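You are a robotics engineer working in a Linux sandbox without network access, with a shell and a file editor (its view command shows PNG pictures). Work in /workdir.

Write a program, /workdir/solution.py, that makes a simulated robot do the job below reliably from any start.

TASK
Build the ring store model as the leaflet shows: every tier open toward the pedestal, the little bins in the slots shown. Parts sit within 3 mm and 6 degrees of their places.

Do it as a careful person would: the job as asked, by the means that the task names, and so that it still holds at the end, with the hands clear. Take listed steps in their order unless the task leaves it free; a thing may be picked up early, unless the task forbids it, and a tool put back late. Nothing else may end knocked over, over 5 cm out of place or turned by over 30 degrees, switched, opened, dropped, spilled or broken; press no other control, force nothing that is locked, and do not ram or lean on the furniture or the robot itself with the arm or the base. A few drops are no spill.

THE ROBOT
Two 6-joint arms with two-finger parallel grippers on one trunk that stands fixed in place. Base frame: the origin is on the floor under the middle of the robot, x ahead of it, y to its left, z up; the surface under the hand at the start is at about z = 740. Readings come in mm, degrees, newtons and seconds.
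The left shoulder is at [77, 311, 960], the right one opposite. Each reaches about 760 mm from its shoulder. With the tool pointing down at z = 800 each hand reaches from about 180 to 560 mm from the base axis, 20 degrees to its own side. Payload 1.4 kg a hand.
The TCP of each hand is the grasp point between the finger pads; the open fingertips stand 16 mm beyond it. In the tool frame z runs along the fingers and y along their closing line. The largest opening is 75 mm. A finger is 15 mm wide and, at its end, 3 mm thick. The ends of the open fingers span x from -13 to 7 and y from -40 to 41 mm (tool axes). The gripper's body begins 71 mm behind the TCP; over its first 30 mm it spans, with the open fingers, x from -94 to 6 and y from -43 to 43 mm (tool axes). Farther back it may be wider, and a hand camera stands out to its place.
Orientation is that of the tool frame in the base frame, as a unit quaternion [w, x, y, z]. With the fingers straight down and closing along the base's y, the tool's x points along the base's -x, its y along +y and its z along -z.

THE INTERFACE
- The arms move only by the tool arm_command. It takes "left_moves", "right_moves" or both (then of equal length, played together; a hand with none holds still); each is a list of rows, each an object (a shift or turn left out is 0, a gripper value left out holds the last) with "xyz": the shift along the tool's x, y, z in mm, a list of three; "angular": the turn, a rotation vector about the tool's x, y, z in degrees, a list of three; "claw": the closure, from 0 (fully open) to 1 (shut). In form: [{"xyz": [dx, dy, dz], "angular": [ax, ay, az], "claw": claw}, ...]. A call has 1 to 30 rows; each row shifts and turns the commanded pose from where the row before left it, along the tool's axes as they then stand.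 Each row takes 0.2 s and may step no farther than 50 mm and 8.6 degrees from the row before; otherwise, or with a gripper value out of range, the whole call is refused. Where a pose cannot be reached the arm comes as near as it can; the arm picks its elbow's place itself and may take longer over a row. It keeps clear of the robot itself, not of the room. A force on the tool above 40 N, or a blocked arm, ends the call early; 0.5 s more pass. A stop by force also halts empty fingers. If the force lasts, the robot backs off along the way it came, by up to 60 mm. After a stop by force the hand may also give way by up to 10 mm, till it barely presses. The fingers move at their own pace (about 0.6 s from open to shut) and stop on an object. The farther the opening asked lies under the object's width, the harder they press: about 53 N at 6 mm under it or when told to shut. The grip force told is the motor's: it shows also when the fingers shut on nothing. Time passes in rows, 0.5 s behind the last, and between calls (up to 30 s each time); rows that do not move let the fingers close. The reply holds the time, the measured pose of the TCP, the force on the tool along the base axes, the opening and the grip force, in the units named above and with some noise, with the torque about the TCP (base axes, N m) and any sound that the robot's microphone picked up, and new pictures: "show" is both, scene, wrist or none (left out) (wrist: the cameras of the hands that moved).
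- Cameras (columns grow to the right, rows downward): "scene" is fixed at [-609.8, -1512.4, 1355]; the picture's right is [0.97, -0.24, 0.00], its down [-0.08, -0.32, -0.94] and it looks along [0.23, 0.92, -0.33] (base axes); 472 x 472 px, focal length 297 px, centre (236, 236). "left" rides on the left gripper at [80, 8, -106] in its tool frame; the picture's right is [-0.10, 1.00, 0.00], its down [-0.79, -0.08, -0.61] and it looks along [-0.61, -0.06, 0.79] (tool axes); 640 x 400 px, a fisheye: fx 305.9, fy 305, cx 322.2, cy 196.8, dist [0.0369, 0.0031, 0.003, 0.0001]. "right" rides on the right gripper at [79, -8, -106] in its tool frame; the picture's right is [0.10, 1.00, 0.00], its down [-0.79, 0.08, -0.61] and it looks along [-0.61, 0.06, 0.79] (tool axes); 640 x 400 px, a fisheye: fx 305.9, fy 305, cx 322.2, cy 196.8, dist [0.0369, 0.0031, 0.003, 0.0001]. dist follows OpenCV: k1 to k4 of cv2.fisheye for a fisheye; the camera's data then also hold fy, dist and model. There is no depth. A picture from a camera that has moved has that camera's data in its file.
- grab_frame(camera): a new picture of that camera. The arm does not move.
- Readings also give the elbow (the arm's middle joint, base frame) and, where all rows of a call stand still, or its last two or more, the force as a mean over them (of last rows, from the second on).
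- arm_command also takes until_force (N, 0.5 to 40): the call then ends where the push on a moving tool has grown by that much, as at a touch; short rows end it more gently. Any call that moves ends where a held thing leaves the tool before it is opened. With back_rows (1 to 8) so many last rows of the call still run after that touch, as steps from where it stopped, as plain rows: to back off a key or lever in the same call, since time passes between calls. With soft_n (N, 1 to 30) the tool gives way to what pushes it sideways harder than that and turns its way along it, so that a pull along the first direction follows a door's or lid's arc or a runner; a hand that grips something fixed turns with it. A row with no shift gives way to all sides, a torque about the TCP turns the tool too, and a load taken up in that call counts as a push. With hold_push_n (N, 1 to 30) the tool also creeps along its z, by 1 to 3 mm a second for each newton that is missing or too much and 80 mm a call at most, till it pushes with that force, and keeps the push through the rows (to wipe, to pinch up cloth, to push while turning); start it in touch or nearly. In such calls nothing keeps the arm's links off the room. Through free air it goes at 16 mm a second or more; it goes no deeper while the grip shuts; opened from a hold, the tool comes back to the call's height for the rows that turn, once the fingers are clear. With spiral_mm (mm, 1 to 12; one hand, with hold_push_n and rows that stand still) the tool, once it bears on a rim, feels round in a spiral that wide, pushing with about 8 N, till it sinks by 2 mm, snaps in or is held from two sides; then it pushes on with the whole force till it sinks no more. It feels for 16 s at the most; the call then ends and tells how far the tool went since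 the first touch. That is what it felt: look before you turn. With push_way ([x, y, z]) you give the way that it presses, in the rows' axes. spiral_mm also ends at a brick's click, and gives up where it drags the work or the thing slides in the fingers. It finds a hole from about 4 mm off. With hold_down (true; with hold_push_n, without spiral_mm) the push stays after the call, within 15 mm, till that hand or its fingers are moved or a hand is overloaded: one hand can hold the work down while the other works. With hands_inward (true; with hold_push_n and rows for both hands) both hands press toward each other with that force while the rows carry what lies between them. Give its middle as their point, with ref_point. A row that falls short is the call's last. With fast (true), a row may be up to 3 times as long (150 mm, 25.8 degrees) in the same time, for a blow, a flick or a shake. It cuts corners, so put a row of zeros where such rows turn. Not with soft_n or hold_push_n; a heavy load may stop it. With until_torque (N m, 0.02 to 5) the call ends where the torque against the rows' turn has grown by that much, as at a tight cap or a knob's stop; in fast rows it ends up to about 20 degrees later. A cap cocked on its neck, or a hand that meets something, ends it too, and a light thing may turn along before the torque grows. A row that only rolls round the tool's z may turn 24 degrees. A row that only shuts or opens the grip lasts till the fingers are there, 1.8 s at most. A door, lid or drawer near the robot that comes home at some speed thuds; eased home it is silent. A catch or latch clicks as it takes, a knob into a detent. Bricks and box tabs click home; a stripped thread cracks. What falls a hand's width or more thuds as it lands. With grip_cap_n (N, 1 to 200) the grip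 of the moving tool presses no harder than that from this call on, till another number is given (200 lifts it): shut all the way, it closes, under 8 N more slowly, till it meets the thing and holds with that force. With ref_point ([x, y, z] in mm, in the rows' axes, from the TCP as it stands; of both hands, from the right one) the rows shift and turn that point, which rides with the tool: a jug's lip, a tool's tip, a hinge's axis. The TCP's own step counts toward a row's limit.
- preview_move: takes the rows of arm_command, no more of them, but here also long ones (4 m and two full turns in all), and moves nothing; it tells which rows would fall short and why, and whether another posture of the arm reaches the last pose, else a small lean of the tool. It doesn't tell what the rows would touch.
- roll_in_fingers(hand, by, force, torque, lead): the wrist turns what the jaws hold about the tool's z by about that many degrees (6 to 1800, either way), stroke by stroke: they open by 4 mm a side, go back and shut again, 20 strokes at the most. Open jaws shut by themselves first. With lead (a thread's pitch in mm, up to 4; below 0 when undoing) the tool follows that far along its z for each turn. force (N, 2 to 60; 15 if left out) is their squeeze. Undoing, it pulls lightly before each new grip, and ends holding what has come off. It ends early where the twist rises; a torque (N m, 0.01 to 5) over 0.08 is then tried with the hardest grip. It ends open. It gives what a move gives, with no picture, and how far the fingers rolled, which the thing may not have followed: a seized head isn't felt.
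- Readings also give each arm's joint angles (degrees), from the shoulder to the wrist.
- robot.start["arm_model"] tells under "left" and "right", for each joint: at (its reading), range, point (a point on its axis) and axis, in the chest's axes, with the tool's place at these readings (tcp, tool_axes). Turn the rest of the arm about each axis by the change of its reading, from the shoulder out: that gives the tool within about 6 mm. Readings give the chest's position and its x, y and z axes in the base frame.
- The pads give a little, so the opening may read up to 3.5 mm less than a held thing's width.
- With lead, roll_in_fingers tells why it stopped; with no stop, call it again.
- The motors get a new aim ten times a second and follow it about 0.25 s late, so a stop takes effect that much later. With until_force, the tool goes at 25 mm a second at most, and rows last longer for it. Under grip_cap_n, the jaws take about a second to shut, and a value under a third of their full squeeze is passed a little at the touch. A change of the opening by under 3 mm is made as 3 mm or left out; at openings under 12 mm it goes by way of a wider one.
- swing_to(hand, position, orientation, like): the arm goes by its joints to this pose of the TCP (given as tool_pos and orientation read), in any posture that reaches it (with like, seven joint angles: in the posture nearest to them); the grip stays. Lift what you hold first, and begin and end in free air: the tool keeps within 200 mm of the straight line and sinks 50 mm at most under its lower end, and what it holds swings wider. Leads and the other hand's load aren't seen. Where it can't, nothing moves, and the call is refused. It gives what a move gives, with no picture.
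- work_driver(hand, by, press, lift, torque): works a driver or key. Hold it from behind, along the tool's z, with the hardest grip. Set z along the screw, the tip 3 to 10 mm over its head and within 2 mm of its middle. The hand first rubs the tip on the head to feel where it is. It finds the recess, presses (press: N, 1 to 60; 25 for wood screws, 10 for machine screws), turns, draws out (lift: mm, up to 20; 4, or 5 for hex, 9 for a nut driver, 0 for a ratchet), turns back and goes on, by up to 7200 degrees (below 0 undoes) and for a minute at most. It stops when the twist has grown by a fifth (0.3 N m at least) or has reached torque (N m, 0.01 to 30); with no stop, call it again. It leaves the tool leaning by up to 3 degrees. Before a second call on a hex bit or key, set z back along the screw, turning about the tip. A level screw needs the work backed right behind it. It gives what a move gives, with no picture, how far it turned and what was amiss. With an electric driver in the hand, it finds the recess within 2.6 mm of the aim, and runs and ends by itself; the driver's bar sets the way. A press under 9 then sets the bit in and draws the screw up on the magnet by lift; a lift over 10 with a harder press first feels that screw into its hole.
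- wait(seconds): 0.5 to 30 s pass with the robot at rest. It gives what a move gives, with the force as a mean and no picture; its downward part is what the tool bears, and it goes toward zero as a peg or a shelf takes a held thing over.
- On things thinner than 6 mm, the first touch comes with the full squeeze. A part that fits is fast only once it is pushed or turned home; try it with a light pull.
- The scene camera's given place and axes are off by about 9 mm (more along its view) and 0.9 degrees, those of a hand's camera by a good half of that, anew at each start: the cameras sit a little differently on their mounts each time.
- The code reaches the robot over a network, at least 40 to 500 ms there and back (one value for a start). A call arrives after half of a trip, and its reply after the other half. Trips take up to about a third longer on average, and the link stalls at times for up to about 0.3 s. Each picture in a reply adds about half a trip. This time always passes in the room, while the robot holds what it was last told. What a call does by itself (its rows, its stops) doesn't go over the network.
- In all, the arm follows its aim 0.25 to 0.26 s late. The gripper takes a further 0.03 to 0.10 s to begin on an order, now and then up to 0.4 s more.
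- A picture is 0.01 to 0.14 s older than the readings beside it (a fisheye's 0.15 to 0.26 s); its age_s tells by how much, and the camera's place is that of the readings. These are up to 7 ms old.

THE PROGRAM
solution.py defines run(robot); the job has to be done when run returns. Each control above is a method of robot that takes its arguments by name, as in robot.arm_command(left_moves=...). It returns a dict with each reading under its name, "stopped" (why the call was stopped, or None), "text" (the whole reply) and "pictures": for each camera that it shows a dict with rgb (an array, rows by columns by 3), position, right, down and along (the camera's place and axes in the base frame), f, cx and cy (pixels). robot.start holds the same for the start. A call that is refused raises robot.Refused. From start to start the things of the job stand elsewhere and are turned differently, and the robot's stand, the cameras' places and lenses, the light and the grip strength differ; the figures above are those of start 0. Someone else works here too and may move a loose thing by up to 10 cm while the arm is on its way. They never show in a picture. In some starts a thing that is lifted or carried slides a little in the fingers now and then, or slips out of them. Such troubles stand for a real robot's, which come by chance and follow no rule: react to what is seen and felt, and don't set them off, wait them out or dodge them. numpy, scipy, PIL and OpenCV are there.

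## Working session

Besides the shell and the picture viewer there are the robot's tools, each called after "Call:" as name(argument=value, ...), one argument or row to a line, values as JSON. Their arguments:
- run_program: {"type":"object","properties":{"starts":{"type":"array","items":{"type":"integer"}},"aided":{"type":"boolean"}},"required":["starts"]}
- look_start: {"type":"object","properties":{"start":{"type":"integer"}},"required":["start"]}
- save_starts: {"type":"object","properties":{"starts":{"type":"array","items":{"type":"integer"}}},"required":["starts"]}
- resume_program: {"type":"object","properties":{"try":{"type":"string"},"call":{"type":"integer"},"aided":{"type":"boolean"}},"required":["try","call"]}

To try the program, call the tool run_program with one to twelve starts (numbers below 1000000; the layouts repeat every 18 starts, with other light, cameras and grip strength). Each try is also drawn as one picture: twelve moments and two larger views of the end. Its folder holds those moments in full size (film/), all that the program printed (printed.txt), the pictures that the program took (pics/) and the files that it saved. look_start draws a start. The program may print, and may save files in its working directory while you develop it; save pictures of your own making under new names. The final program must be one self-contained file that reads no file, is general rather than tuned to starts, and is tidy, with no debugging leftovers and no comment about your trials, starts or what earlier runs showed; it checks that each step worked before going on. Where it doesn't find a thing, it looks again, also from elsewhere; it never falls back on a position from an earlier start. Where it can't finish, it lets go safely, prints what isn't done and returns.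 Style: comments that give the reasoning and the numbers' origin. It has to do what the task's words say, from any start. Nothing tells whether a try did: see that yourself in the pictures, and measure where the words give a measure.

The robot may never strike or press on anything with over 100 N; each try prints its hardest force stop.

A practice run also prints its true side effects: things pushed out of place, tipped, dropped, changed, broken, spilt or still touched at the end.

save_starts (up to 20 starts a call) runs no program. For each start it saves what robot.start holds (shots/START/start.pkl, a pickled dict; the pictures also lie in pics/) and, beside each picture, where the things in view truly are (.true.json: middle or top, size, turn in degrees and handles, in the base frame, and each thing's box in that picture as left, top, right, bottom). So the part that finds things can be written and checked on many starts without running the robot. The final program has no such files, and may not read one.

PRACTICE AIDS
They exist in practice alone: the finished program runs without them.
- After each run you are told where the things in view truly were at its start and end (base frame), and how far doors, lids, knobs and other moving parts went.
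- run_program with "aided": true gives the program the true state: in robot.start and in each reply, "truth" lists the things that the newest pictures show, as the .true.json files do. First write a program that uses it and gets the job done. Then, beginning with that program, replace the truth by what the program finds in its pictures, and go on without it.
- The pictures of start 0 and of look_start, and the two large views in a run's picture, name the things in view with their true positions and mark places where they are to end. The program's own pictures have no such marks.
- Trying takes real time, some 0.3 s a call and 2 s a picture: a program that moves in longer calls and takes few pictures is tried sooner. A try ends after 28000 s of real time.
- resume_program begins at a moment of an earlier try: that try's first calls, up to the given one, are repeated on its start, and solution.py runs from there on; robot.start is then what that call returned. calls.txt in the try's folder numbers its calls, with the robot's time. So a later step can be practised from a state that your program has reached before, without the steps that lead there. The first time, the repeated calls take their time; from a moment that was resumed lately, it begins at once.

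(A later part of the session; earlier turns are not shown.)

```bash
cd /workdir && cat src/50_find.py
```

```text
# ---------------------------------------------------------------------------
# Finding things on the table
# ---------------------------------------------------------------------------

# For each kind: the tint in which it stands out, the grid (mm) and the turns that are tried,
# and the least match that counts: a good half of what the real thing gets in a close picture.
Looks = namedtuple("Looks", "tint step yaws least")
LOOKS = {"base": Looks("yellow", 12, np.arange(0, 360, 6), 0.25),
         "leaflet": Looks("grey", 6, np.arange(-15, 15.1, 1.5), 0.35),
         "bin": Looks("blue", 5, np.arange(0, 180, 12), 0.45),
         "beam": Looks("orange", 10, np.arange(0, 360, 6), 0.42),
         "figure": Looks("orange", 5, np.arange(0, 360, 12), 0.28),
         "tier": Looks("grey", 4, np.arange(0, 360, 9), 0.25),
         "sign": Looks("grey", 4, np.arange(0, 180, 9), 0.45),
         "pedestal": Looks("grey", 3, np.zeros(1), 0.35)}
LOOKS = {kind: LOOKS.get(kind) or LOOKS[rest.part]._replace(yaws=np.arange(0, 360, 9)) for kind, rest in RESTS.items()}


@lru_cache(maxsize=None)
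def outline_of(kind, elevation, azimuth):
    """90 of the edge points that show from this side."""
    shape = SHAPES[kind]
    i = shape.showing(shape.centre + (rot(2, azimuth) @ rot(1, -elevation))[:3, 0] * 300)[0]
    if kind == "base":
        i = i[shape.kinds[i] == YELLOW]
    return i[np.linspace(0, len(i) - 1, 90).astype(int)] if len(i) else np.zeros(90, int)


def sweep(picture, kind, spots, poses):
    """How well the picture's edges fit the kind in each of the poses, shifted to each spot."""
    shape, looks, eye = SHAPES[kind], LOOKS[kind], picture.pose[:3, 3]
    lines = picture.lines(looks.tint, 0.4 * looks.step)
    turns, scores = poses[:, :3, :3].swapaxes(1, 2), np.zeros((len(spots), len(poses)))
    # Within a tile of 10 by 10 spots, the picture of each point moves in proportion.
    tiles = (spots - spots.min(0)) // [10 * looks.step, 10 * looks.step, 1]
    tiles = np.unique(tiles, axis=0, return_inverse=True)[1].ravel()
    for tile in range(tiles.max() + 1):
        middle = spots[tiles == tile].mean(0)
        x, y, z = (turns @ unit(eye - middle - shape.centre * UP)).T
        sides = zip(15 * np.rint(np.arcsin(z.clip(-1, 1)) / RAD / 15), 10 * np.rint(np.arctan2(y, x) / RAD / 10))
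        i = np.array([outline_of(kind, *side) for side in sides])
        points = apply(poses, shape.points[i]) + middle
        pixels = picture.project(points)
        u, v = np.moveaxis(unit(picture.project(points + shape.tangents[i] @ turns) - pixels), -1, 0)
        expected = np.stack([u * u - v * v, 2 * u * v], -1)
        # Edges along the commonest direction and the rest must both fit, else the table's edge would do.
        along = np.sum(expected * unit(expected.mean(1, keepdims=True)), -1, keepdims=True) > 0
        weights = [expected * part / (part.sum(1, keepdims=True) + 1) for part in (along, ~along)]
        weights = np.stack(weights, -1).reshape(len(poses), -1, 2).astype(np.float32)
        slopes = np.stack([picture.project(points + axis) - pixels for axis in np.eye(3)[:2]]).reshape(2, -1)
        where = (spots[tiles == tile] - middle)[:, :2].astype(np.float32) @ slopes.astype(np.float32)
        where += pixels.ravel().astype(np.float32)
        found = cv2.remap(lines, where.reshape(len(where), -1, 2), None, cv2.INTER_NEAREST)
        both = found.reshape(len(where), len(poses), -1).transpose(1, 0, 2) @ weights
        scores[tiles == tile] = np.sqrt(both.clip(0).prod(-1)).T
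    return scores


def grid(low, high, step, z):
    x, y = np.meshgrid(*[np.arange(a, b + 1e-6, step) for a, b in zip(low, high)])
    return np.stack([x.ravel(), y.ravel(), np.full(x.size, z)], 1)


def guesses(picture, kind, spots, count):
    """The best distinct level poses of a sweep, with their scores."""
    step, yaws, period = LOOKS[kind].step, LOOKS[kind].yaws, SYMMETRY.get(kind, 360)
    scores, found = sweep(picture, kind, spots, rot(2, yaws)), []
    for _ in range(count):
        i, j = np.unravel_index(scores.argmax(), scores.shape)
        found.append((scores[i, j], upright(*spots[i], yaws[j])))
        near = np.linalg.norm(spots - spots[i], axis=1) < 4.5 * step
        scores[np.ix_(near, np.abs(wrap(yaws - yaws[j], period)) < 25)] = -1
    return found


def match(picture, kind, pose, others):
    tint = "grey" if RESTS[kind].part in ("base", "figure") else LOOKS[kind].tint
    return Edges(picture, [(SHAPES[kind], pose)], others).match(tint)


class Sighting:
    """A thing fitted to one picture, starting within `off` mm of where it is."""

    def __init__(self, picture, kind, pose, others=(), off=5.0):
        shape, middle = SHAPES[kind], shift(*SHAPES[kind].centre)
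        turn = 0.01 if kind == "pedestal" else off / shape.radius / RAD
        # Far off, it is the camera that is not yet calibrated. A fallen part may lie aslant.
        reaches, tilt = (20, 14, 9, 6, 4, 3, 2), 4 if off > 15 else 0.5 if kind == RESTS[kind].part else 3
        if off <= 15:
            spans, steps = (off, off, off / 2, 0, 0, turn), (off / 4, off / 4, off / 2, 1, 1, turn / 2)
            pose = search(picture, [(shape, pose)], others, pose @ middle, spans, steps)[0] @ pose
            reaches = (4, 3, 2)
        fit = track(picture, [(shape, pose)], others, pose @ middle, (off, off, off, tilt, tilt, turn), reaches)
        self.picture, self.score, self.count = picture, fit.score, fit.count
        self.match = match(picture, kind, fit.move @ pose, others)
        self.seen = inverse(picture.pose) @ fit.move @ pose
        # Besides the fit's own doubt: the arm's model holds to 0.7 mm and 0.2 degrees, and
        # a shape that is 0.4 mm too large or small seems nearer or farther.
        depth = apply(inverse(self.seen @ middle), [0, 0, 0]) * 0.4 / shape.radius
        doubt = np.linalg.inv(fit.information + 1e-4 * np.eye(6)) + np.diag([0.5] * 3 + [0.04] * 3)
        doubt[:3, :3] += np.outer(depth, depth)
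        self.weight = np.linalg.cholesky(np.linalg.inv(doubt)).T

    @property
    def pose(self):
        return self.picture.pose @ self.seen


class Thing:
    """A part, the base or the leaflet.

    `place` is where on the model it has been built in; `failed` lists the arms and grasps that went
    wrong where it stands; `moves` counts its moves; `lost` says that it has to be looked for again.
    """

    def __init__(self, kind, pose, sightings=()):
        self.kind, self.pose, self.sightings = kind, pose, list(sightings)
        self.place, self.failed, self.moves, self.lost = None, [], 0, False

    @property
    def shape(self):
        return SHAPES[self.kind]

    @property
    def part(self):
        return RESTS[self.kind].part

    @property
    def loose(self):
        return self.place is None and self.kind not in ("base", "leaflet")

    @property
    def item(self):
        return self.shape, self.pose

    @property
    def match(self):
        """The sightings' mean match; a thing that few pictures confirm counts for less."""
        return sum(s.match for s in self.sightings) / (len(self.sightings) + 0.2)

    def fuse(self):
        """Takes on the pose that agrees best with all sightings."""
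        middle, rows = shift(*self.shape.centre), [1e-3 * np.eye(6, 7)]
        for s in self.sightings:
            rows.append(s.match * s.weight @ np.c_[np.eye(6), to_vector(inverse(self.pose @ middle) @ s.pose @ middle)])
        rows = np.vstack(rows)
        move = from_vector(np.linalg.lstsq(rows[:, :6], rows[:, 6], rcond=None)[0])
        self.pose = self.pose @ middle @ move @ inverse(middle)


# How far the entries of Arm.errors are expected to be off.
ERROR_SIZES = np.array([3.0] * 6 + [0.4] * 6 + [8.0] * 3 + [1.2] * 3 + [8.0] * 3 + [0.8] * 3)


def calibrate(arms, things, pictures):
    """Finds the arms' errors and the things' places that best explain all sightings of upright things."""
    owners, sightings = zip(*[(n, s) for n, thing in enumerate(things) for s in thing.sightings])
    cameras = [pictures.index(s.picture) for s in sightings]
    middles = np.array([shift(*things[n].shape.centre) for n in owners])
    seen = np.array([s.seen for s in sightings]) @ middles
    weights = np.array([s.weight for s in sightings])

    @lru_cache(maxsize=8)
    def camera_poses(errors):
        errors = np.reshape(errors, (-1, 24))
        return np.array([p.arm.camera_pose(p.q, p.lag, errors[arms.index(p.arm)]) for p in pictures])

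    def places(x):
        return np.array([upright(a, b, t.pose[2, 3], yaw) for t, (a, b, yaw) in zip(things, x[48:].reshape(-1, 3))])

    def misses(x):
        E = inverse(places(x)[list(owners)] @ middles) @ camera_poses(tuple(x[:48]))[cameras] @ seen
        turn = (E[:, [2, 0, 1], [1, 2, 0]] - E[:, [1, 2, 0], [2, 0, 1]]) / 2 / RAD
        miss = np.einsum("nij,nj->ni", weights, np.hstack([E[:, :3, 3], turn]))
        # A sighting that misses by far is a wrong fit; it must not pull in proportion.
        miss /= (1 + np.sum(miss ** 2, 1, keepdims=True) / 16) ** 0.3
        return np.r_[miss.ravel(), x[:48] / np.tile(ERROR_SIZES, 2)]

    start = np.r_[arms[0].errors, arms[1].errors, np.ravel([[*t.pose[:2, 3], yaw_of(t.pose)] for t in things])]
    x = least_squares(misses, start, method="lm", ftol=1e-4, x_scale="jac").x
    arms[0].errors, arms[1].errors = x[:24], x[24:48]
    for thing, pose in zip(things, places(x)):
        thing.pose = pose
    for picture, pose in zip(pictures, camera_poses(tuple(x[:48]))):
        picture.pose = pose
    return misses(x)[:-48].reshape(-1, 6)


def sight_base(picture, built=()):
    """The base in a picture whose camera may be off by several degrees, or None. `built` is in the base's frame."""
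    found = guesses(picture, "base", grid((260, -360), (660, 360), 12, PLATE_Z), 3)
    sightings = [Sighting(picture, "base", pose, [(shape, pose @ T) for shape, T in built], 20)
                 for score, pose in found if score > 0.06]
    best = max(sightings, key=lambda s: s.score, default=None)
    # Right fits score 0.7 or more; a fit that is one tower off gets about 0.55.
    return best if best and best.score > 0.67 and best.count > 300 else None


def alike(kind, a, b, within):
    return gap(a, b) < 1.5 * within and abs(wrap(yaw_of(a) - yaw_of(b), SYMMETRY.get(kind, 360))) < 14


def clear_view(picture, kind, points, others=()):
    """Which points the picture shows from near enough and from well above; the leaflet is large and upright."""
    rays = picture.pose[:3, 3] - points
    good = (np.linalg.norm(rays, axis=1) < 550) & (unit(rays)[:, 2] > 0.4) | (kind == "leaflet")
    good[good] = picture.shows(points[good], others)
    return good


def sight_all(pictures, kind, pose, others, off):
    """Sightings of a thing in the (at most four) pictures that show the most of it, the nearest first."""
    shape = SHAPES[kind]
    points = apply(pose, shape.points[::len(shape.points) // 40])
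    ranked = sorted(((clear_view(p, kind, points, others).mean(), np.linalg.norm(p.pose[:3, 3] - pose[:3, 3]), n)
                     for n, p in enumerate(pictures)), key=lambda view: -view[0] ** 2 / view[1])
    return [Sighting(pictures[n], kind, pose, others, off) for share, _, n in ranked[:4] if share > 0.4]


def tell_underside(beam):
    """The beam's outline is the same both ways up, so its kind and pose are corrected by where its holes show."""
    evidence = 0.0
    for sighting, angle, side in product(beam.sightings, TOWER_ANGLES, (-1, 1)):
        picture, pose = sighting.picture, sighting.pose @ RESTS[beam.kind].pose
        eye = apply(inverse(pose), picture.pose[:3, 3])
        z = 18 * (eye[2] > 9)       # the face that is in view
        hole, beside = (on_beam(angle, grid((side * x - 2, -2), (side * x + 2, 2), 1, z)) for x in (24.5, 14))
        points = apply(pose, np.array([hole, beside]))
        if picture.shows(points.reshape(-1, 3)).all():
            darkest = picture.sample(picture.project(points)).mean(2).min(1) + 10
            # A hole is darker by a third or more; the more squarely the face is seen, the more that counts.
            squarely = unit(hole.mean(0) - eye)[2]
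            evidence += (0.85 - darkest[0] / darkest[1]) * squarely * abs(squarely)
    if evidence < 0:
        pose = beam.pose @ RESTS[beam.kind].pose @ shift(0, 0, 18) @ rot(1, 180)
        beam.kind = min(KINDS["beam"], key=lambda kind: tilt_of(pose @ inverse(RESTS[kind].pose)))
        beam.pose = pose @ inverse(RESTS[beam.kind].pose)


def free_spots(spots, kind, known):
    """Spots where a thing of this kind could stand without running into a known one, even if it has pushed that."""
    shape = SHAPES[kind]
    room = 0 if kind in KINDS["beam"] else 0.5 * np.minimum(-shape.low, shape.high)[:2].min()
    for thing in known:
        local = apply(inverse(thing.pose), spots)
        outside = np.maximum(thing.shape.low - local, local - thing.shape.high)[:, :2].max(1)
        if thing.kind == "base":
            spots = spots[np.where(local[:, 2] > -1, outside < 0, outside > room)]
        elif thing.part == "beam":      # other things can stand within its bow
            spots = spots[thing.shape.depth(local + 9 * UP) > room]
        else:
            spots = spots[outside > room]
    return spots


def plausible(thing, known):
    """Whether the pictures show a thing, and it is not a known one seen again. It may lean over the base's edge."""
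    free = len(free_spots(thing.pose[None, :3, 3], thing.kind, known[1:]))
    return free and thing.match > LOOKS[thing.kind].least


def candidates(kind, count, pictures, known, area):
    """Things of a kind that the pictures may show at these spots; there are at most `count` real ones."""
    shape, looks, others, proposals = SHAPES[kind], LOOKS[kind], [thing.item for thing in known], []
    # Each spot is tried in the four nearest pictures that show it.
    middles = area + shape.centre * UP
    ranges = np.array([np.where(clear_view(p, kind, middles), np.linalg.norm(middles - p.pose[:3, 3], axis=1), np.inf)
                       for p in pictures])
    for picture, near in zip(pictures, np.isfinite(ranges) & (ranges <= np.sort(ranges, 0)[:4][-1])):
        spots = area[near]
        # Only spots with edges about them are worth a sweep.
        busy = cv2.blur(np.linalg.norm(picture.lines(looks.tint, 0.4 * looks.step), axis=2), (41, 41))
        u, v = picture.project(spots + shape.centre * UP).astype(int).T
        spots = spots[busy[v, u] > (0.05 if looks.tint == "grey" else 0.01)]
        if len(spots):
            proposals += [(*guess, picture) for guess in guesses(picture, kind, spots, 3 * count + 2)]
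    tried, found = [], []
    for _, pose, picture in sorted(proposals, key=lambda proposal: -proposal[0]):
        if len(tried) < 20 + 10 * count and not any(alike(kind, pose, other, looks.step) for other in tried):
            tried.append(pose)
            first = Sighting(picture, kind, pose, others, 1.2 * looks.step)
            if first.match > 0.8 * looks.least and not any(alike(kind, first.pose, t.pose, 6) for t in found):
                # A tier looks much the same when turned half round, so both ways compete.
                for turn in (0, 180) if kind == "tier" else (0,):
                    found.append(Thing(kind, levelled(first.pose @ rot(2, turn), pose[2, 3])))
                    found[-1].sightings = sight_all(pictures, kind, found[-1].pose, others, 6) or [first][turn:]
    return found


def find(kind, count, pictures, known, low, high):
    """Up to `count` more things of a kind that stand between two corners of the table."""
    area, best = free_spots(grid(low, high, LOOKS[kind].step, TABLE_Z), kind, known), []
    for thing in sorted(candidates(kind, count, pictures, known, area), key=lambda thing: -thing.match):
        apart = all(gap(thing.pose, other.pose) > 1.1 * thing.shape.radius for other in best)
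        if len(best) < count and apart and plausible(thing, known):
            best.append(thing)
    return best


# A fallen part can lean on the base's edge or on another part by 25 degrees or so; a sweep allows for 6.
LEANS = [rot(2, way) @ rot(1, tilt) @ rot(2, -way)
         for tilt, step in ((0, 360), (11, 60), (22, 30)) for way in range(0, 360, step)]


def joint_sweep(pictures, kind, spots, others, leans):
    """For each lean, the poses with their lowest corner at the spots' level and the mean sweep of close pictures."""
    shape = SHAPES[kind]
    views = [(p, shown) for p in pictures if (shown := clear_view(p, kind, spots + shape.centre * UP, others)).any()]
    for lean in leans:
        poses = lean @ rot(2, LOOKS[kind].yaws)
        poses[:, 2, 3] = -apply(poses, shape.corners)[..., 2].min(1)
        total, count = np.zeros((len(spots), len(poses))), np.ones((len(spots), 1))
        for picture, shown in views:
            total[shown] += sweep(picture, kind, spots[shown], poses)
            count[shown] += 1
        yield poses, total / count


def squares(kind, point, reach):
    """Spots round a point, on the table and on the base's level."""
    return np.vstack([grid(point[:2] - reach, point[:2] + reach, LOOKS[kind].step, z) for z in (TABLE_Z, PLATE_Z)])


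def hot_spots(part, pictures, known, point):
    """The three places round a point where a part may most likely lie; even one that leans fits a level pose a bit."""
    rated = []
    for kind in KINDS[part]:
        spots = free_spots(squares(kind, point, 160), kind, known)
        for _, scores in joint_sweep(pictures, kind, spots, [thing.item for thing in known], LEANS[:1]):
            rated.append(np.c_[spots, scores.max(1)])
    rated = np.vstack(rated)
    for _ in range(3):
        *spot, score = rated[rated[:, 3].argmax()]
        if score > 0.05:
            yield np.array(spot)
        rated[np.linalg.norm(rated[:, :3] - spot, axis=1) < 35, 3] = 0


def fit_freely(part, pictures, known, point):
    """The part that best explains what close pictures show at a point, on any side, flat or leaning; or None."""
    others, proposals, found = [thing.item for thing in known], [], []
    for kind in KINDS[part]:
        spots = squares(kind, point, 4 * LOOKS[kind].step)
        for poses, scores in joint_sweep(pictures, kind, spots, others, LEANS):
            i, j = np.unravel_index(scores.argmax(), scores.shape)
            proposals.append((scores[i, j], Thing(kind, shift(*spots[i]) @ poses[j])))
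    for _, thing in sorted(proposals, key=lambda proposal: -proposal[0])[:8]:
        for off in (6, 4, 2.5):
            thing.sightings = sight_all(pictures, thing.kind, thing.pose, others, off)
            thing.fuse()
        if plausible(thing, known):
            found.append(thing)
    return max(found, key=lambda thing: thing.match, default=None)


def calibrate_eye(arm, pictures):
    """Finds where the fingers stand before the camera; only they stay sharp in the median of the pictures.

    The camera can be some 20 mm off its nominal place along its view. Returns how well the fingers match.
    """
    picture = copy(pictures[0])
    picture.rgb, picture.cover = np.median([p.rgb for p in pictures[-12:]], 0), []
    picture.grain /= 2
    fingers, body = finger_shape(round(OPEN)), Shape([box(-102, 16, -70, 70, -95, -45)], spacing=50)
    fits = []
    for depth in range(-32, 33, 3):
        hand = picture.pose @ shift(0, 0, depth) @ inverse(CAMERA_MOUNTS[arm.name])
        spans, steps = (18, 18, 0, 0, 0, 0), (0.75, 0.75, 1, 1, 1, 1)
        hand = search(picture, [(fingers, hand)], [(body, hand)], picture.pose, spans, steps)[0] @ hand
        for reaches in (4, 3), (3, 2):
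            hand = track(picture, [(fingers, hand)], [(body, hand)], hand, [3] * 3 + [0.2] * 3, reaches).move @ hand
        fits.append((Edges(picture, [(fingers, hand)], [(body, hand)]).match("grey"), hand))
    best, hand = max(fits, key=lambda fit: fit[0])
    arm.eye = inverse(hand) @ picture.pose
    return best


def read_bin_plan(sightings):
    """The sticker's blue squares by level and tower, or None if no picture shows them all."""
    squares = np.array([[x, y, 0] for y in STICKER_ROWS for x in STICKER_COLUMNS])
    shades = []
    for sighting in sightings:
        points = apply(sighting.pose, squares)
        if clear_view(sighting.picture, "base", points).all():
            rgb = sighting.picture.sample(sighting.picture.project(points)[None])[0]
            shades.append(rgb @ TINTS["blue"] / (rgb.mean(1) + 10))
    # Blue squares have a shade of 0.7 or more, white ones stay under 0.15 in any light.
    return (np.median(shades, 0) > 0.35).reshape(3, 3) if shades else None
```

```bash
cd /workdir && cat dev/seekpics.py && cat src/60_task.py
```

```text
exec(open('/workdir/dev/repic.py').read()); exec(open('/workdir/dev/end139.py').read())
def runpics(b,d,M):
    TR=[e for e in pickle.load(open(d+'/trace.pkl','rb'))]; out=[]
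    for f in sorted(glob.glob(d+'/pics/*t.png'),key=lambda f:int(os.path.basename(f).split('_')[0]))[:14]:
        p=oldpic(b,d,os.path.basename(f)[:-4],M); e=min((e for e in TR if e['h']==p.arm.name),key=lambda e:np.abs(e['q']-p.q).max())
        if np.abs(e['q']-p.q).max()>1: continue
        p.q=e['q']; p.lag=e['aims'][-1]-p.q; p.pose=p.arm.camera_pose(p.q,p.lag,p.arm.errors); out.append(p)
    return out
if __name__=='__main__':
    M=mounts(139); b=load('/workdir/dev/s139.pkl'); x,build=last_state(b); build(); b.things.remove(x)
    P=runpics(b,'/workdir/runs/075_start139',M); others=b.items()
    for p in P: s=Sighting(p,'tier',upright(200,-96,741,-7),others,10); print(p.arm.name,p.pose[:3,3].round(),to_vector(s.pose)[[0,1,2,5]].round(),round(s.match,2))
    props=[]
    for kind in KINDS['tier']:
        spots=squares(kind,np.array([202,-104,740.]),4*LOOKS[kind].step)
        for poses,scores in joint_sweep(P[:4],kind,spots,others,LEANS):
            i,j=np.unravel_index(scores.argmax(),scores.shape); props.append((round(scores[i,j],3),kind,to_vector(shift(*spots[i])@poses[j])[[0,1,2,5]].round().tolist()))
    for n,p in enumerate(sorted(props,reverse=True)):
        if n<8 or p[1]=='tier' and n<30: print(n,*p)


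# ---------------------------------------------------------------------------
# The job
# ---------------------------------------------------------------------------

# Hand poses as arguments of polar(). Between them, the two arms' survey poses show all of the table
# that is in reach, and they vary each joint enough to tell its errors from the others'.
PARK = (-50, 300, 1000, 5, 0)
SURVEY = np.array([(-50, 300, 930, 0, 35), (0, 240, 930, 0, 0), (50, 280, 930, 0, -10), (62, 400, 930, 5, -40),
                   (48, 450, 900, 5, -70), (38, 480, 940, 15, 0), (30, 440, 900, 0, 65), (15, 390, 940, 5, 20),
                   (0, 500, 950, 20, 10), (-22, 420, 940, 8, 40)])
SURVEY_CHANGES = np.array([(0, 0, 0, 0, 0), (6, -30, 35, 0, -20), (-6, -15, 20, 5, 20)])      # for further rounds
TABLE_LOW, TABLE_HIGH = (170, -760), (820, 650)

# For each kind: the squeeze (N) that holds it unharmed; the height over its seat at which it is lined up without
# touching anything; the height at which it has to be in line, as its pegs take hold; and the distance aside within
# which it can only be down if they are in its holes, whatever the picture reads: a wide foot would rest on them.
Handling = namedtuple("Handling", "squeeze clear catch astray")
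HANDLING = {"tier": Handling(20, 11, 4, 4), "bin": Handling(8, 44, 16, 4), "beam": Handling(25, 14, 4, 4),
            "sign": Handling(15, 11, 4, 7), "pedestal": Handling(15, 14, 7, 7), "figure": Handling(15, 13, 6, 7)}
PLAY = 1.2          # mm that a part may be out of line and still slide home
PLACED = 1.6        # mm that a bin should stand aside at most: the task allows 3, and the measure can be 1 off
JOLT = 0.6          # mm less than that along its rails, where no post stops it if a later part jolts the tower
PRESS = 3.5         # mm commanded past a seat; the arm gives 1.3 N a mm, so this presses with about 5 N
SLIDE = 20.0        # mm that a part may slide down in the fingers before it leaves them
SEATED = 2.6        # a part that is home reads under 2 mm high all round, one that rests on a peg 3.5 mm or more
CLOSE = 1.3         # a close picture must match this many times better than a distant one


def faintest(kind):
    """The least match of a part that is held or has just been let go; a sheen can wash out the blue of a bin."""
    return LOOKS[kind].least * (0.7 if kind == "bin" else 1)


def feet_of(kind):
    return SHAPES[kind].corners[SHAPES[kind].corners[:, 2] < 0.1]


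class Offset:
    """How far a part is off a goal: the mean `shift` and `height` of its underside, and the most of either."""

    def __init__(self, kind, goal, pose):
        E = inverse(goal) @ pose
        E = E @ rot(2, wrap(yaw_of(E), SYMMETRY.get(kind, 360)) - yaw_of(E))
        moved = apply(E, feet_of(kind)) - feet_of(kind)
        self.shift, self.height = goal[:2, :2] @ moved[:, :2].mean(0), moved[:, 2].mean()
        self.aside, self.highest = np.linalg.norm(moved[:, :2], axis=1).max(), moved[:, 2].max()
        self.distance, self.turn = np.linalg.norm(self.shift), np.linalg.norm(to_vector(E)[3:])
        self.lengthwise = abs(moved[:, 1].mean())

    def suits_bin(self, grace):
        return max(self.distance, self.lengthwise + JOLT) < PLACED + grace


class Fitting:
    """Sets a held part into its place. Each picture shows both it and the model, so the arm's errors cancel."""

    def __init__(self, builder, arm, place):
        self.builder, self.arm, self.place, self.site = builder, arm, place, np.eye(4)
        self.kind, self.handling = arm.load.kind, HANDLING[arm.load.kind]
        if arm.may_dangle:
            # Hanging down, it would sweep the towers over; so it comes round them and is checked beside them first.
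            near_side = np.sign(apply(inverse(place), (arm.shoulder + arm.hand[:3, 3]) / 2)[1])
            builder.check_load(self.hover(place @ shift(0, 110 * near_side, 0)), builder.items(arm.load))
        self.measure(self.hover(place))

    def hover(self, place):
        """Takes a picture from so high that the part is clear even if it has slid or swung on the way."""
        arm = self.arm
        droop = -apply(inverse(arm.held) @ arm.swung(), feet_of(self.kind))[:, 2].min()
        return self.builder.hover(arm, place @ inverse(arm.held), min(self.handling.clear + 20, 50) + max(SLIDE, droop))

    def goal(self, aside, height):
        return shift(*aside, height) @ self.site @ self.place

    def measure(self, picture):
        builder, arm = self.builder, self.arm
        builder.check_load(picture, builder.items(arm.load, move=self.site))
        self.site = builder.sight_site(picture, self.place, [(arm.load.shape, picture.hand @ arm.held)], self.site)
        return Offset(self.kind, self.site @ self.place, picture.hand @ arm.held)

    def line_up(self, hand, rise, within):
        self.arm.line_up(hand, rise, within, apply(self.arm.held, feet_of(self.kind)))
        return self.measure(self.arm.command([self.arm.aim], look=True))

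    def onto_pegs(self):
        """Pegs do not guide a part that is out of line, so it only goes down when the picture says that it will fit."""
        arm, (_, clear, catch, astray) = self.arm, self.handling
        misses = waits = 0
        for attempt in range(20):
            # In case the pictures mislead, each miss moves the aim on along a sunflower's spiral.
            aside = 0.5 * np.sqrt(misses) * rot(2, 137.5 * misses)[:2, 0]
            q = arm.sunk(arm.joints_for(self.goal(aside, catch) @ inverse(arm.held)), catch - clear)
            off = self.line_up(arm.hand_at(q), 14 if attempt else 20, 0.8 * PLAY)
            landing = arm.hand_at(arm.sunk(arm.links, off.height - catch)) @ arm.held
            if Offset(self.kind, self.goal(aside, catch), landing).aside > PLAY * (1.1 + waits / 6):
                waits += 1
                continue
            off = self.measure(arm.sink(off.height + PRESS, look=True))
            if off.highest > SEATED and off.aside < 2 * PLAY:       # in line, but friction has taken up the press
                off = self.measure(arm.sink(min(off.height, 4) + PRESS / 2, look=True))
            # A view can overstate the height; after several misses, the look from above has to decide.
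            if off.highest < SEATED + min(misses, 5) / 4 and off.aside < astray:
                return True
            misses, waits = misses + 1, 0
            arm.follow([arm.sunk(arm.links, off.height - clear - 10)], 4)
        return False

    def into_tier(self):
        """A bin comes straight down between the posts; it is checked while its rim is still above them."""
        arm, (_, clear, catch, _) = self.arm, self.handling
        aside = np.zeros(2)
        for attempt in range(12):
            above = self.line_up(self.goal(aside, clear) @ inverse(arm.held), 14, PLAY)
            if np.linalg.norm(above.shift - aside) > 2 * PLAY * (1 + attempt / 6):
                continue
            off = self.measure(arm.lower(above.height - catch, look=True))
            if off.suits_bin(attempt / 7):
                # A pressed bin jumps aside when let go. With its rim past the posts' tops, 8 mm up, it can drop.
                off = self.measure(arm.lower(off.height + 0.5, look=True))
                if off.highest < 6 and off.suits_bin(attempt / 7):
                    return True
            aside += 0.6 * (above.shift - off.shift - aside)        # the next try allows for its drift on the way down
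            arm.lift(clear + 10 - off.height)
        return False


@contextmanager
def mending(*worse):
    """Reports a setback, and goes on after the block."""
    try:
        yield
    except (Setback, *worse) as setback:
        print(f"Setback: {setback}.")


class Builder:
    """Builds the model; `things` is all that is known to be on the table, the base first."""

    def __init__(self, robot):
        self.arms = [Arm(robot, name) for name in SIDES]
        self.things, self.steps = [], []
        self.base = self.planner = None

    def items(self, *but, move=np.eye(4)):
        return [(thing.shape, move @ thing.pose) for thing in self.things if thing not in but]

    def count(self, part):
        return sum(thing.part == part for thing in self.things)

    # --- Moving about ---

    def travel(self, arm, q, **options):
        """Takes an arm, with what it holds, to these joint readings; the other one first gets out of the way."""
        for other in self.arms:
            if other is not arm:
                self.park(other)
        return self.go(arm, q, **options)

    def go(self, arm, q, opening=None, look=False):
        balls = hand_balls(round(arm.width if opening is None else opening))
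        if arm.load:
            holds = np.array([arm.held, arm.held @ shift(0, 0, -SLIDE / 2), arm.swung()])
            points = apply(holds, arm.load.shape.points[::len(arm.load.shape.points) // 60]).reshape(-1, 3)
            balls = np.vstack([balls, np.c_[points, np.full((len(points), 2), 3)]])
        room = Room([thing for thing in self.things if thing is not arm.load])
        return arm.follow(route(arm, q, balls, room), opening=opening, look=look)

    def park(self, arm):
        q = arm.joints_for(polar(arm.side, *PARK))
        if np.abs(arm.q - q).max() > 10:
            self.go(arm, q)

    def hover(self, arm, hand, height, **options):
        """Goes to a height over a hand pose and takes a picture."""
        return self.travel(arm, arm.column(hand, height, 4)[-1], look=True, **options)

    # --- Looking ---

    def look_round(self, change):
        pictures = []
        for arm in self.arms:
            for pose in SURVEY + change:
                with mending():
                    pictures.append(arm.follow([arm.joints_for(polar(arm.side, *pose))], look=True))
            arm.follow([arm.joints_for(polar(arm.side, *PARK))])
        return pictures

    def survey(self):
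        """Calibrates the arms on the base, reads the bin plan and finds the parts."""
        for arm in self.arms:
            arm.anchor(arm.joints_for(polar(arm.side, *PARK)))
        pictures, sightings = [], []
        for change in SURVEY_CHANGES:
            new = self.look_round(change)
            pictures += new
            fingers = min(calibrate_eye(arm, [p for p in pictures if p.arm is arm]) for arm in self.arms)
            sightings += filter(None, map(sight_base, new))
            plan = read_bin_plan(sightings)
            seen = min(sum(sighting.picture.arm is arm for sighting in sightings) for arm in self.arms)
            if fingers > 0.55 and seen > 1 and plan is not None:
                break
        else:
            raise Failed("the cameras do not show the base with its bin plan")
        self.base = Thing("base", levelled(max(sightings, key=lambda s: s.count).pose, PLATE_Z), sightings)
        self.things.append(self.base)
        calibrate(self.arms, self.things, pictures)
        self.steps = leaflet_steps(plan)
        y = self.base.pose[1, 3]
        self.things += find("leaflet", 1, pictures, self.things, (540, y - 120), (900, y + 120))
        self.take_stock(sum(self.steps, []), pictures)

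    def take_stock(self, places, pictures):
        """Finds a part for each place. The coloured ones come first: once known, they cannot be taken for grey ones."""
        needed = {kind: sum(place.kind == kind for place in places)
                  for kind in ("bin", "beam", "figure", "tier", "sign", "pedestal")}
        mirages = []
        for wider in (0, 20, 20):       # a faint part only turns up among many guesses
            old = len(self.things)
            for kind, count in needed.items():
                if lacking := count - self.count(kind):
                    found = find(kind, count + wider, pictures, self.things + mirages, TABLE_LOW, TABLE_HIGH)
                    self.things += found[:lacking]
            if len(self.things) > old:
                calibrate(self.arms, self.things, pictures)
            self.planner = Planner(self.arms, self.things, [Thing(p.kind, self.base.pose @ p.pose) for p in places])
            # From afar, clutter can pass for a part; the one that is missed in its stead would be in the way.
            for thing in self.things[old:]:
                doubtful = len(thing.sightings) < 3 or thing.match < 1.5 * LOOKS[thing.kind].least
                if doubtful and not self.confirm(thing):
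                    self.things.remove(thing)
                    mirages.append(thing)
        for kind, count in needed.items():
            while self.count(kind) < count and self.seek(kind):
                pass

    def pictures_of(self, point, count, **options):
        for arm, q in self.planner.views(point, count, **options):
            with mending():
                yield self.travel(arm, q, opening=OPEN, look=True)

    def confirm(self, thing):
        """Whether a close look, from one side or another, shows a thing where it is thought to be."""
        with mending():
            return any(self.sight(picture, thing, 8) for picture in self.pictures_of(thing.pose[:3, 3], 3))
        return True

    def seek(self, part, near=None):
        """Looks all over the table for one more part; first `near` the point where it was lost, if it was."""
        points = [(point, 3) for point in grid((300, -600), (660, 600), 170, TABLE_Z)]
        if near is not None:
            points = [(np.r_[near[:2], TABLE_Z], 4)] + sorted(points, key=lambda p: np.linalg.norm(p[0] - near))
        for point, count in points:
            pictures = list(self.pictures_of(point, count))
            for spot in hot_spots(part, pictures, self.things, point):
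< truncated lines 276-283 >
...s.append(thing)
                    return thing
        return None

    def seek_base(self):
        """Looks for the base again; whatever stands on it has moved along."""
        built = [thing for thing in self.things if thing.place]
        items = [(thing.shape, inverse(self.base.pose) @ thing.pose) for thing in built]
        sightings = [sight_base(picture, items) for picture in self.pictures_of(self.base.pose[:3, 3], 4, distance=230)]
        if best := max(filter(None, sightings), key=lambda sighting: sighting.count, default=None):
            move = levelled(best.pose, PLATE_Z) @ inverse(self.base.pose)
            for thing in [self.base] + built + self.planner.model:
                thing.pose = move @ thing.pose
        self.base.lost = False

    def sight(self, picture, thing, off):
        """Corrects a loose thing's pose from a close picture, if that shows it within `off` mm of where it was."""
        # A wide search can be led off by a like part nearby, so a narrow one competes.
        tries = [(0, 2.5), (0, off)] + [(180, off)] * (thing.kind == "tier" and off > 5)
        fits = [(Sighting(picture, thing.kind, thing.pose @ rot(2, turn), self.items(thing), span), turn)
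                for turn, span in tries]
        best, turn = max(fits, key=lambda fit: fit[0].match)
        # A part that is still thought to be there after a setback may just be faint against the table.
        if best.match < (1 if thing.failed else CLOSE) * LOOKS[thing.kind].least:
            return False
        thing.pose = best.pose
        if turn:
            raise Setback("a tier stands the other way round")
        return True

    def expect(self, picture, thing, off):
        thing.lost = not self.sight(picture, thing, off)
        if thing.lost:
            raise Setback(f"a {thing.part} is not where it was")

    def sight_load(self, picture, others):
        """Corrects the held part's pose in the hand, where it may have slid. Returns whether it shows."""
        arm, hand = picture.arm, picture.hand
        kind, shape = arm.load.kind, arm.load.shape

        def fitted(pose, trust):
            pose = track(picture, [(shape, pose)], others, hand, (2, 1, 2, 0.7, 2, 0.7), (3, 2, 2)).move @ pose
            return trust * match(picture, kind, pose, others), pose

        # Fit upon fit can creep along the line of sight, so the earlier ones compete as the start.
        arm.holds.append(arm.held)
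        start = max(arm.holds[::1 + len(arm.holds) // 6] + [arm.held],
                    key=lambda held: match(picture, kind, hand @ held, others))
        fits = [fitted(hand @ start, 1.05)]
        slid = [shift(x, 0, z) @ start for z, x in product((0, SLIDE / 2, SLIDE), (0, SLIDE / 2, -SLIDE / 2))]
        for n, held in enumerate(slid[:1] + [arm.swung(share) for share in (0.4, 0.7, 1)] + slid[1:]):
            pose = hand @ held
            move = search(picture, [(shape, pose)], others, hand, (6, 2, 6, 0, 9, 0), (1, 1, 1, 1, 1.5, 1))[0]
            fits.append(fitted(move @ pose, 0.9 if n else 1))
            best, pose = max(fits, key=lambda fit: fit[0])
            if best > CLOSE * LOOKS[kind].least:
                break
        if best > faintest(kind):
            arm.held = inverse(hand) @ pose
        return best > faintest(kind)

    def sight_site(self, picture, goal, others, site=np.eye(4)):
        """How the model as built so far lies in this picture, as a move from where it is thought to be."""
        def built(move):
            return [(thing.shape, move @ thing.pose) for thing in self.things if thing.place or thing is self.base]

        fits = []
        for span in (6, 15):
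            spans, steps = (span, span, 2 * (span // 3), 0, 0, 0), (1.2, 1.2, 2, 1, 1, 1)
            move = search(picture, built(site), others, site @ goal, spans, steps)[0] @ site
            move = track(picture, built(move), others, move @ goal, (3, 3, 3, 0.5, 0.5, 0.5), (4, 3, 2)).move @ move
            fits.append((Edges(picture, built(move), others).match("grey"), move))
            if fits[-1][0] > 0.45:
                break
        # Right fits match by 0.43 or more, those that are far off by under 0.2.
        best, move = max(fits, key=lambda fit: fit[0])
        if best < 0.33:
            self.base.lost = True
            raise Setback("the model does not show where it was")
        return move

    # --- Picking and placing ---

    def pick(self, arm, thing, grasp):
        allowance = np.zeros(3)
        for attempt in range(4):
            self.expect(self.hover(arm, thing.pose @ grasp.pick, HOVER, opening=grasp.entry), thing, 8)
            goal = shift(*allowance) @ thing.pose @ grasp.pick
            arm.line_up(raised(goal, LOW_HOVER), HOVER - LOW_HOVER, 1.5)
            picture = arm.lower((arm.hand - goal)[2, 3], look=True)
            self.sight(picture, thing, 4)       # from down here, a neighbour may hide the part
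            miss = (thing.pose @ grasp.pick - picture.hand)[:3, 3]
            if np.linalg.norm(miss) < 4 + attempt / 2:
                break
            allowance = (allowance + miss / 2).clip(-3, 3)      # part of a miss comes again the next time
        else:
            raise Setback(f"the fingers do not get round the {thing.part}")
        arm.grip(grasp.aim, grip_cap_n=HANDLING[thing.part].squeeze)
        # The pads give by up to 3.5 mm; a bin's walls meet tapered fingers wider apart the less deep they stand.
        if abs(arm.width - grasp.width) > (4.2 if thing.kind == thing.part and not grasp.aim else 7):
            arm.grip(grasp.entry)
            raise Setback(f"the fingers did not get hold of the {thing.part}")
        # Closing fingers centre the part between them, and turn it into line.
        arm.load, arm.grasp, arm.holds = thing, grasp, []
        arm.held = inverse(picture.hand) @ thing.pose @ grasp.pick @ inverse(grasp.hand)
        arm.held[1, 3] = inverse(grasp.hand)[1, 3]
        arm.lift(25)
        self.check_grip(arm)

    def check_grip(self, arm):
        """Fingers that have got to their aim are empty."""
        if abs(arm.width - arm.grasp.aim) < 1.3:
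            thing, arm.load = arm.load, None
            thing.pose, thing.lost = levelled(arm.hand @ arm.held, TABLE_Z), True
            raise Setback(f"the {thing.part} has slipped out of the fingers")

    def check_load(self, picture, others):
        self.check_grip(picture.arm)
        if not self.sight_load(picture, others):
            raise Setback(f"the {picture.arm.load.part} does not show in the fingers")

    def release(self, arm):
        """Lets go, and looks at the part from above."""
        # With the press taken off the shoulder, the hand does not drop when the fingers open.
        arm.command([arm.aim - SHOULDER * (arm.aim - arm.q - arm.sag)])
        arm.load.pose, arm.load = arm.hand @ arm.held, None
        arm.grip(arm.grasp.entry)
        if abs(arm.hand[2, 1]) > 0.5:       # the lower finger has to be drawn out from under the part
            arm.follow([arm.joints_for(arm.hand @ shift(0, 0, -35))], 8)
        return arm.lift(45, look=True)

    def set_down(self, arm, spot):
        thing = arm.load
        picture = self.hover(arm, spot @ inverse(arm.held), 30 + SLIDE)
        self.check_grip(arm)
        self.sight_load(picture, self.items(thing))
        droop = 0
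        if (spot @ inverse(arm.held) @ arm.eye)[2, 3] < TABLE_Z + 22:
            # The part has swung so far that the camera would be down before it is level; the table turns it back.
            arm.held, droop = arm.holds[0], SLIDE
        arm.line_up(raised(spot, 10 + droop) @ inverse(arm.held), 30 - droop, 3)
        arm.lower((arm.hand @ arm.held - spot)[2, 3] + PRESS)
        picture = self.release(arm)
        thing.pose = levelled(thing.pose, TABLE_Z)
        self.expect(picture, thing, 10)

    def sits(self, picture, thing, goal, site, tries):
        """Whether a part that has been let go sits in its place; if it does not, its pose is corrected."""
        site = self.sight_site(picture, goal, [thing.item], site)
        place, others = site @ goal, self.items(thing, move=site)
        sighting = Sighting(picture, thing.kind, place, others, 5)
        thing.lost = sighting.match < faintest(thing.kind)
        if thing.lost:
            raise Setback(f"the {thing.kind} is not where it was put")
        off = Offset(thing.kind, place, sighting.pose)
        # From up here, heights are less sure than with the part in the fingers, the small bin's least of all.
        down = off.highest < (5 if thing.kind == "bin" else SEATED + 0.6)
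        good = down and off.distance < HANDLING[thing.kind].astray and off.turn < 4
        if good and thing.kind == "bin":
            # No pegs hold a bin. Now that it is known to stand on the rails, the picture tells twice as well where.
            pose = place @ levelled(inverse(place) @ sighting.pose, 0)
            pose = track(picture, [(thing.shape, pose)], others, pose, (3, 3, 0.3, 0.2, 0.2, 4), (5, 3, 2)).move @ pose
            good = Offset(thing.kind, place, pose).suits_bin(0.3 * (tries - 1))
        thing.pose = goal if good else inverse(site) @ sighting.pose
        return good

    def carry(self, move):
        arm, thing = move.arm, move.thing
        turn = RESTS[thing.kind].pose @ inverse(RESTS[move.kind].pose)
        self.pick(arm, thing, move.grasp)
        arm.held, arm.origin, thing.kind = arm.held @ turn, thing.pose @ turn, move.kind
        if move.place is None:
            thing.failed, thing.moves = [], thing.moves + 1
            return self.set_down(arm, move.goal)
        for tries in (1, 2, 3):
            fitting = Fitting(self, arm, move.goal)
            if not (fitting.into_tier() if thing.kind == "bin" else fitting.onto_pegs()):
                break
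            if self.sits(self.release(arm), thing, move.goal, fitting.site, tries):
                thing.place = move.place
                return
            self.pick(arm, thing, move.grasp)
        self.planner.misfits.append(move)
        raise Setback(f"the {move.place} does not go home")

    def empty(self, arm):
        """Takes a hand clear, and sets down on the table what it holds."""
        for _ in range(4):
            with mending():
                arm.lift(HOVER / 2)
                if self.base.lost:
                    self.seek_base()
                if arm.load:
                    self.check_grip(arm)
                    self.set_down(arm, self.planner.refuge(arm))
                return
        raise Failed(f"the {arm.name} hand does not get clear")

    def attempt(self, move):
        """Carries out a move. After a setback the hand is empty again and all is where it is thought to be."""
        with mending():
            return self.carry(move)
        move.thing.failed.append((move.arm, move.grasp))
        # A thing that keeps going wrong may not be what it seemed.
        move.thing.lost |= len(move.thing.failed) % 2 == 0
        self.empty(move.arm)
        self.find_lost()

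    def find_lost(self):
        for thing in [thing for thing in self.things if thing.lost]:
            near, thing.lost = thing.pose[:3, 3], False
            # Where a thing has gone wrong again and again, clutter may have passed for it. Is there another?
            if len(thing.failed) == 4 and self.seek(thing.part, near):
                self.things.remove(thing)
            elif near[2] < PLATE_Z - 4 or not self.confirm(thing):      # a search would miss it up on the model
                self.things.remove(thing)
                found = self.seek(thing.part, near)
                if not found:
                    raise Failed(f"a {thing.part} is nowhere to be found on the table")
                if gap(found.pose, thing.pose) < 20:
                    found.failed = thing.failed

    def look_again(self, part, aside):
        """A part that no hand can take may not lie as it seemed, so it is sought anew, with the views moved aside."""
        for thing in [thing for thing in self.things if thing.loose and thing.part == part]:
            self.things.remove(thing)
            if not self.seek(part, thing.pose[:3, 3] + aside):
                self.things.append(thing)

    def missing(self, places):
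        return [place for place in places if not any(thing.place == place.name for thing in self.things)]

    def next_move(self, part, places):
        """A fallen part is stood up at once, before the growing model can get in the way."""
        loose = [thing for thing in self.things if thing.loose]
        for thing in loose:
            if thing.kind != thing.part and (move := self.planner.righting(thing)).cost < np.inf:
                return move
        standing = [thing for thing in loose if thing.kind == part]
        goals = {place.name: self.base.pose @ place.pose for place in places}
        if standing and (move := self.planner.building(standing, goals)).cost < np.inf:
            return move
        return None

    def build(self):
        for _ in range(6):
            if move := self.planner.rescue():
                self.attempt(move)
            else:
                break
        for step in filter(None, self.steps):
            part, asides = step[0].kind, [-50 * Y, 50 * Y, 50 * X, 0]
            for _ in range(16 + 4 * len(step)):
                if not self.missing(step):
                    break
                if move := self.next_move(part, self.missing(step)):
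                    self.attempt(move)
                elif asides:
                    self.look_again(part, asides.pop())
                elif not self.seek(part):
                    raise Failed(f"there is no {part} that a hand can take and set in")
            if self.missing(step):
                raise Failed(f"a {part} could not be set in")
        for arm in self.arms:
            self.park(arm)

    def let_go(self):
        """Leaves the hands empty and clear; a part that has no better place is lowered till it touches."""
        for arm in self.arms:
            with mending(Failed):
                self.empty(arm)
            with mending():
                if arm.load:
                    arm.follow(arm.column(arm.hand, TABLE_Z - (arm.hand @ arm.held)[2, 3], 8)[1:], 8, until_force=12)
            with mending():
                if arm.load:
                    self.release(arm)
                self.park(arm)


def run(robot):
    builder = Builder(robot)
    try:
        builder.survey()
        builder.build()
    except (Failed, Setback, robot.Refused) as trouble:
        print(f"Stopped: {trouble}.")
        with mending(robot.Refused):
            builder.let_go()
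    missing = [place.name for step in builder.steps for place in builder.missing(step)]
    if builder.steps and not missing:
        print("The ring store is built.")
    else:
        print(f"Not done: {', '.join(missing) or 'the whole model'}.")
```

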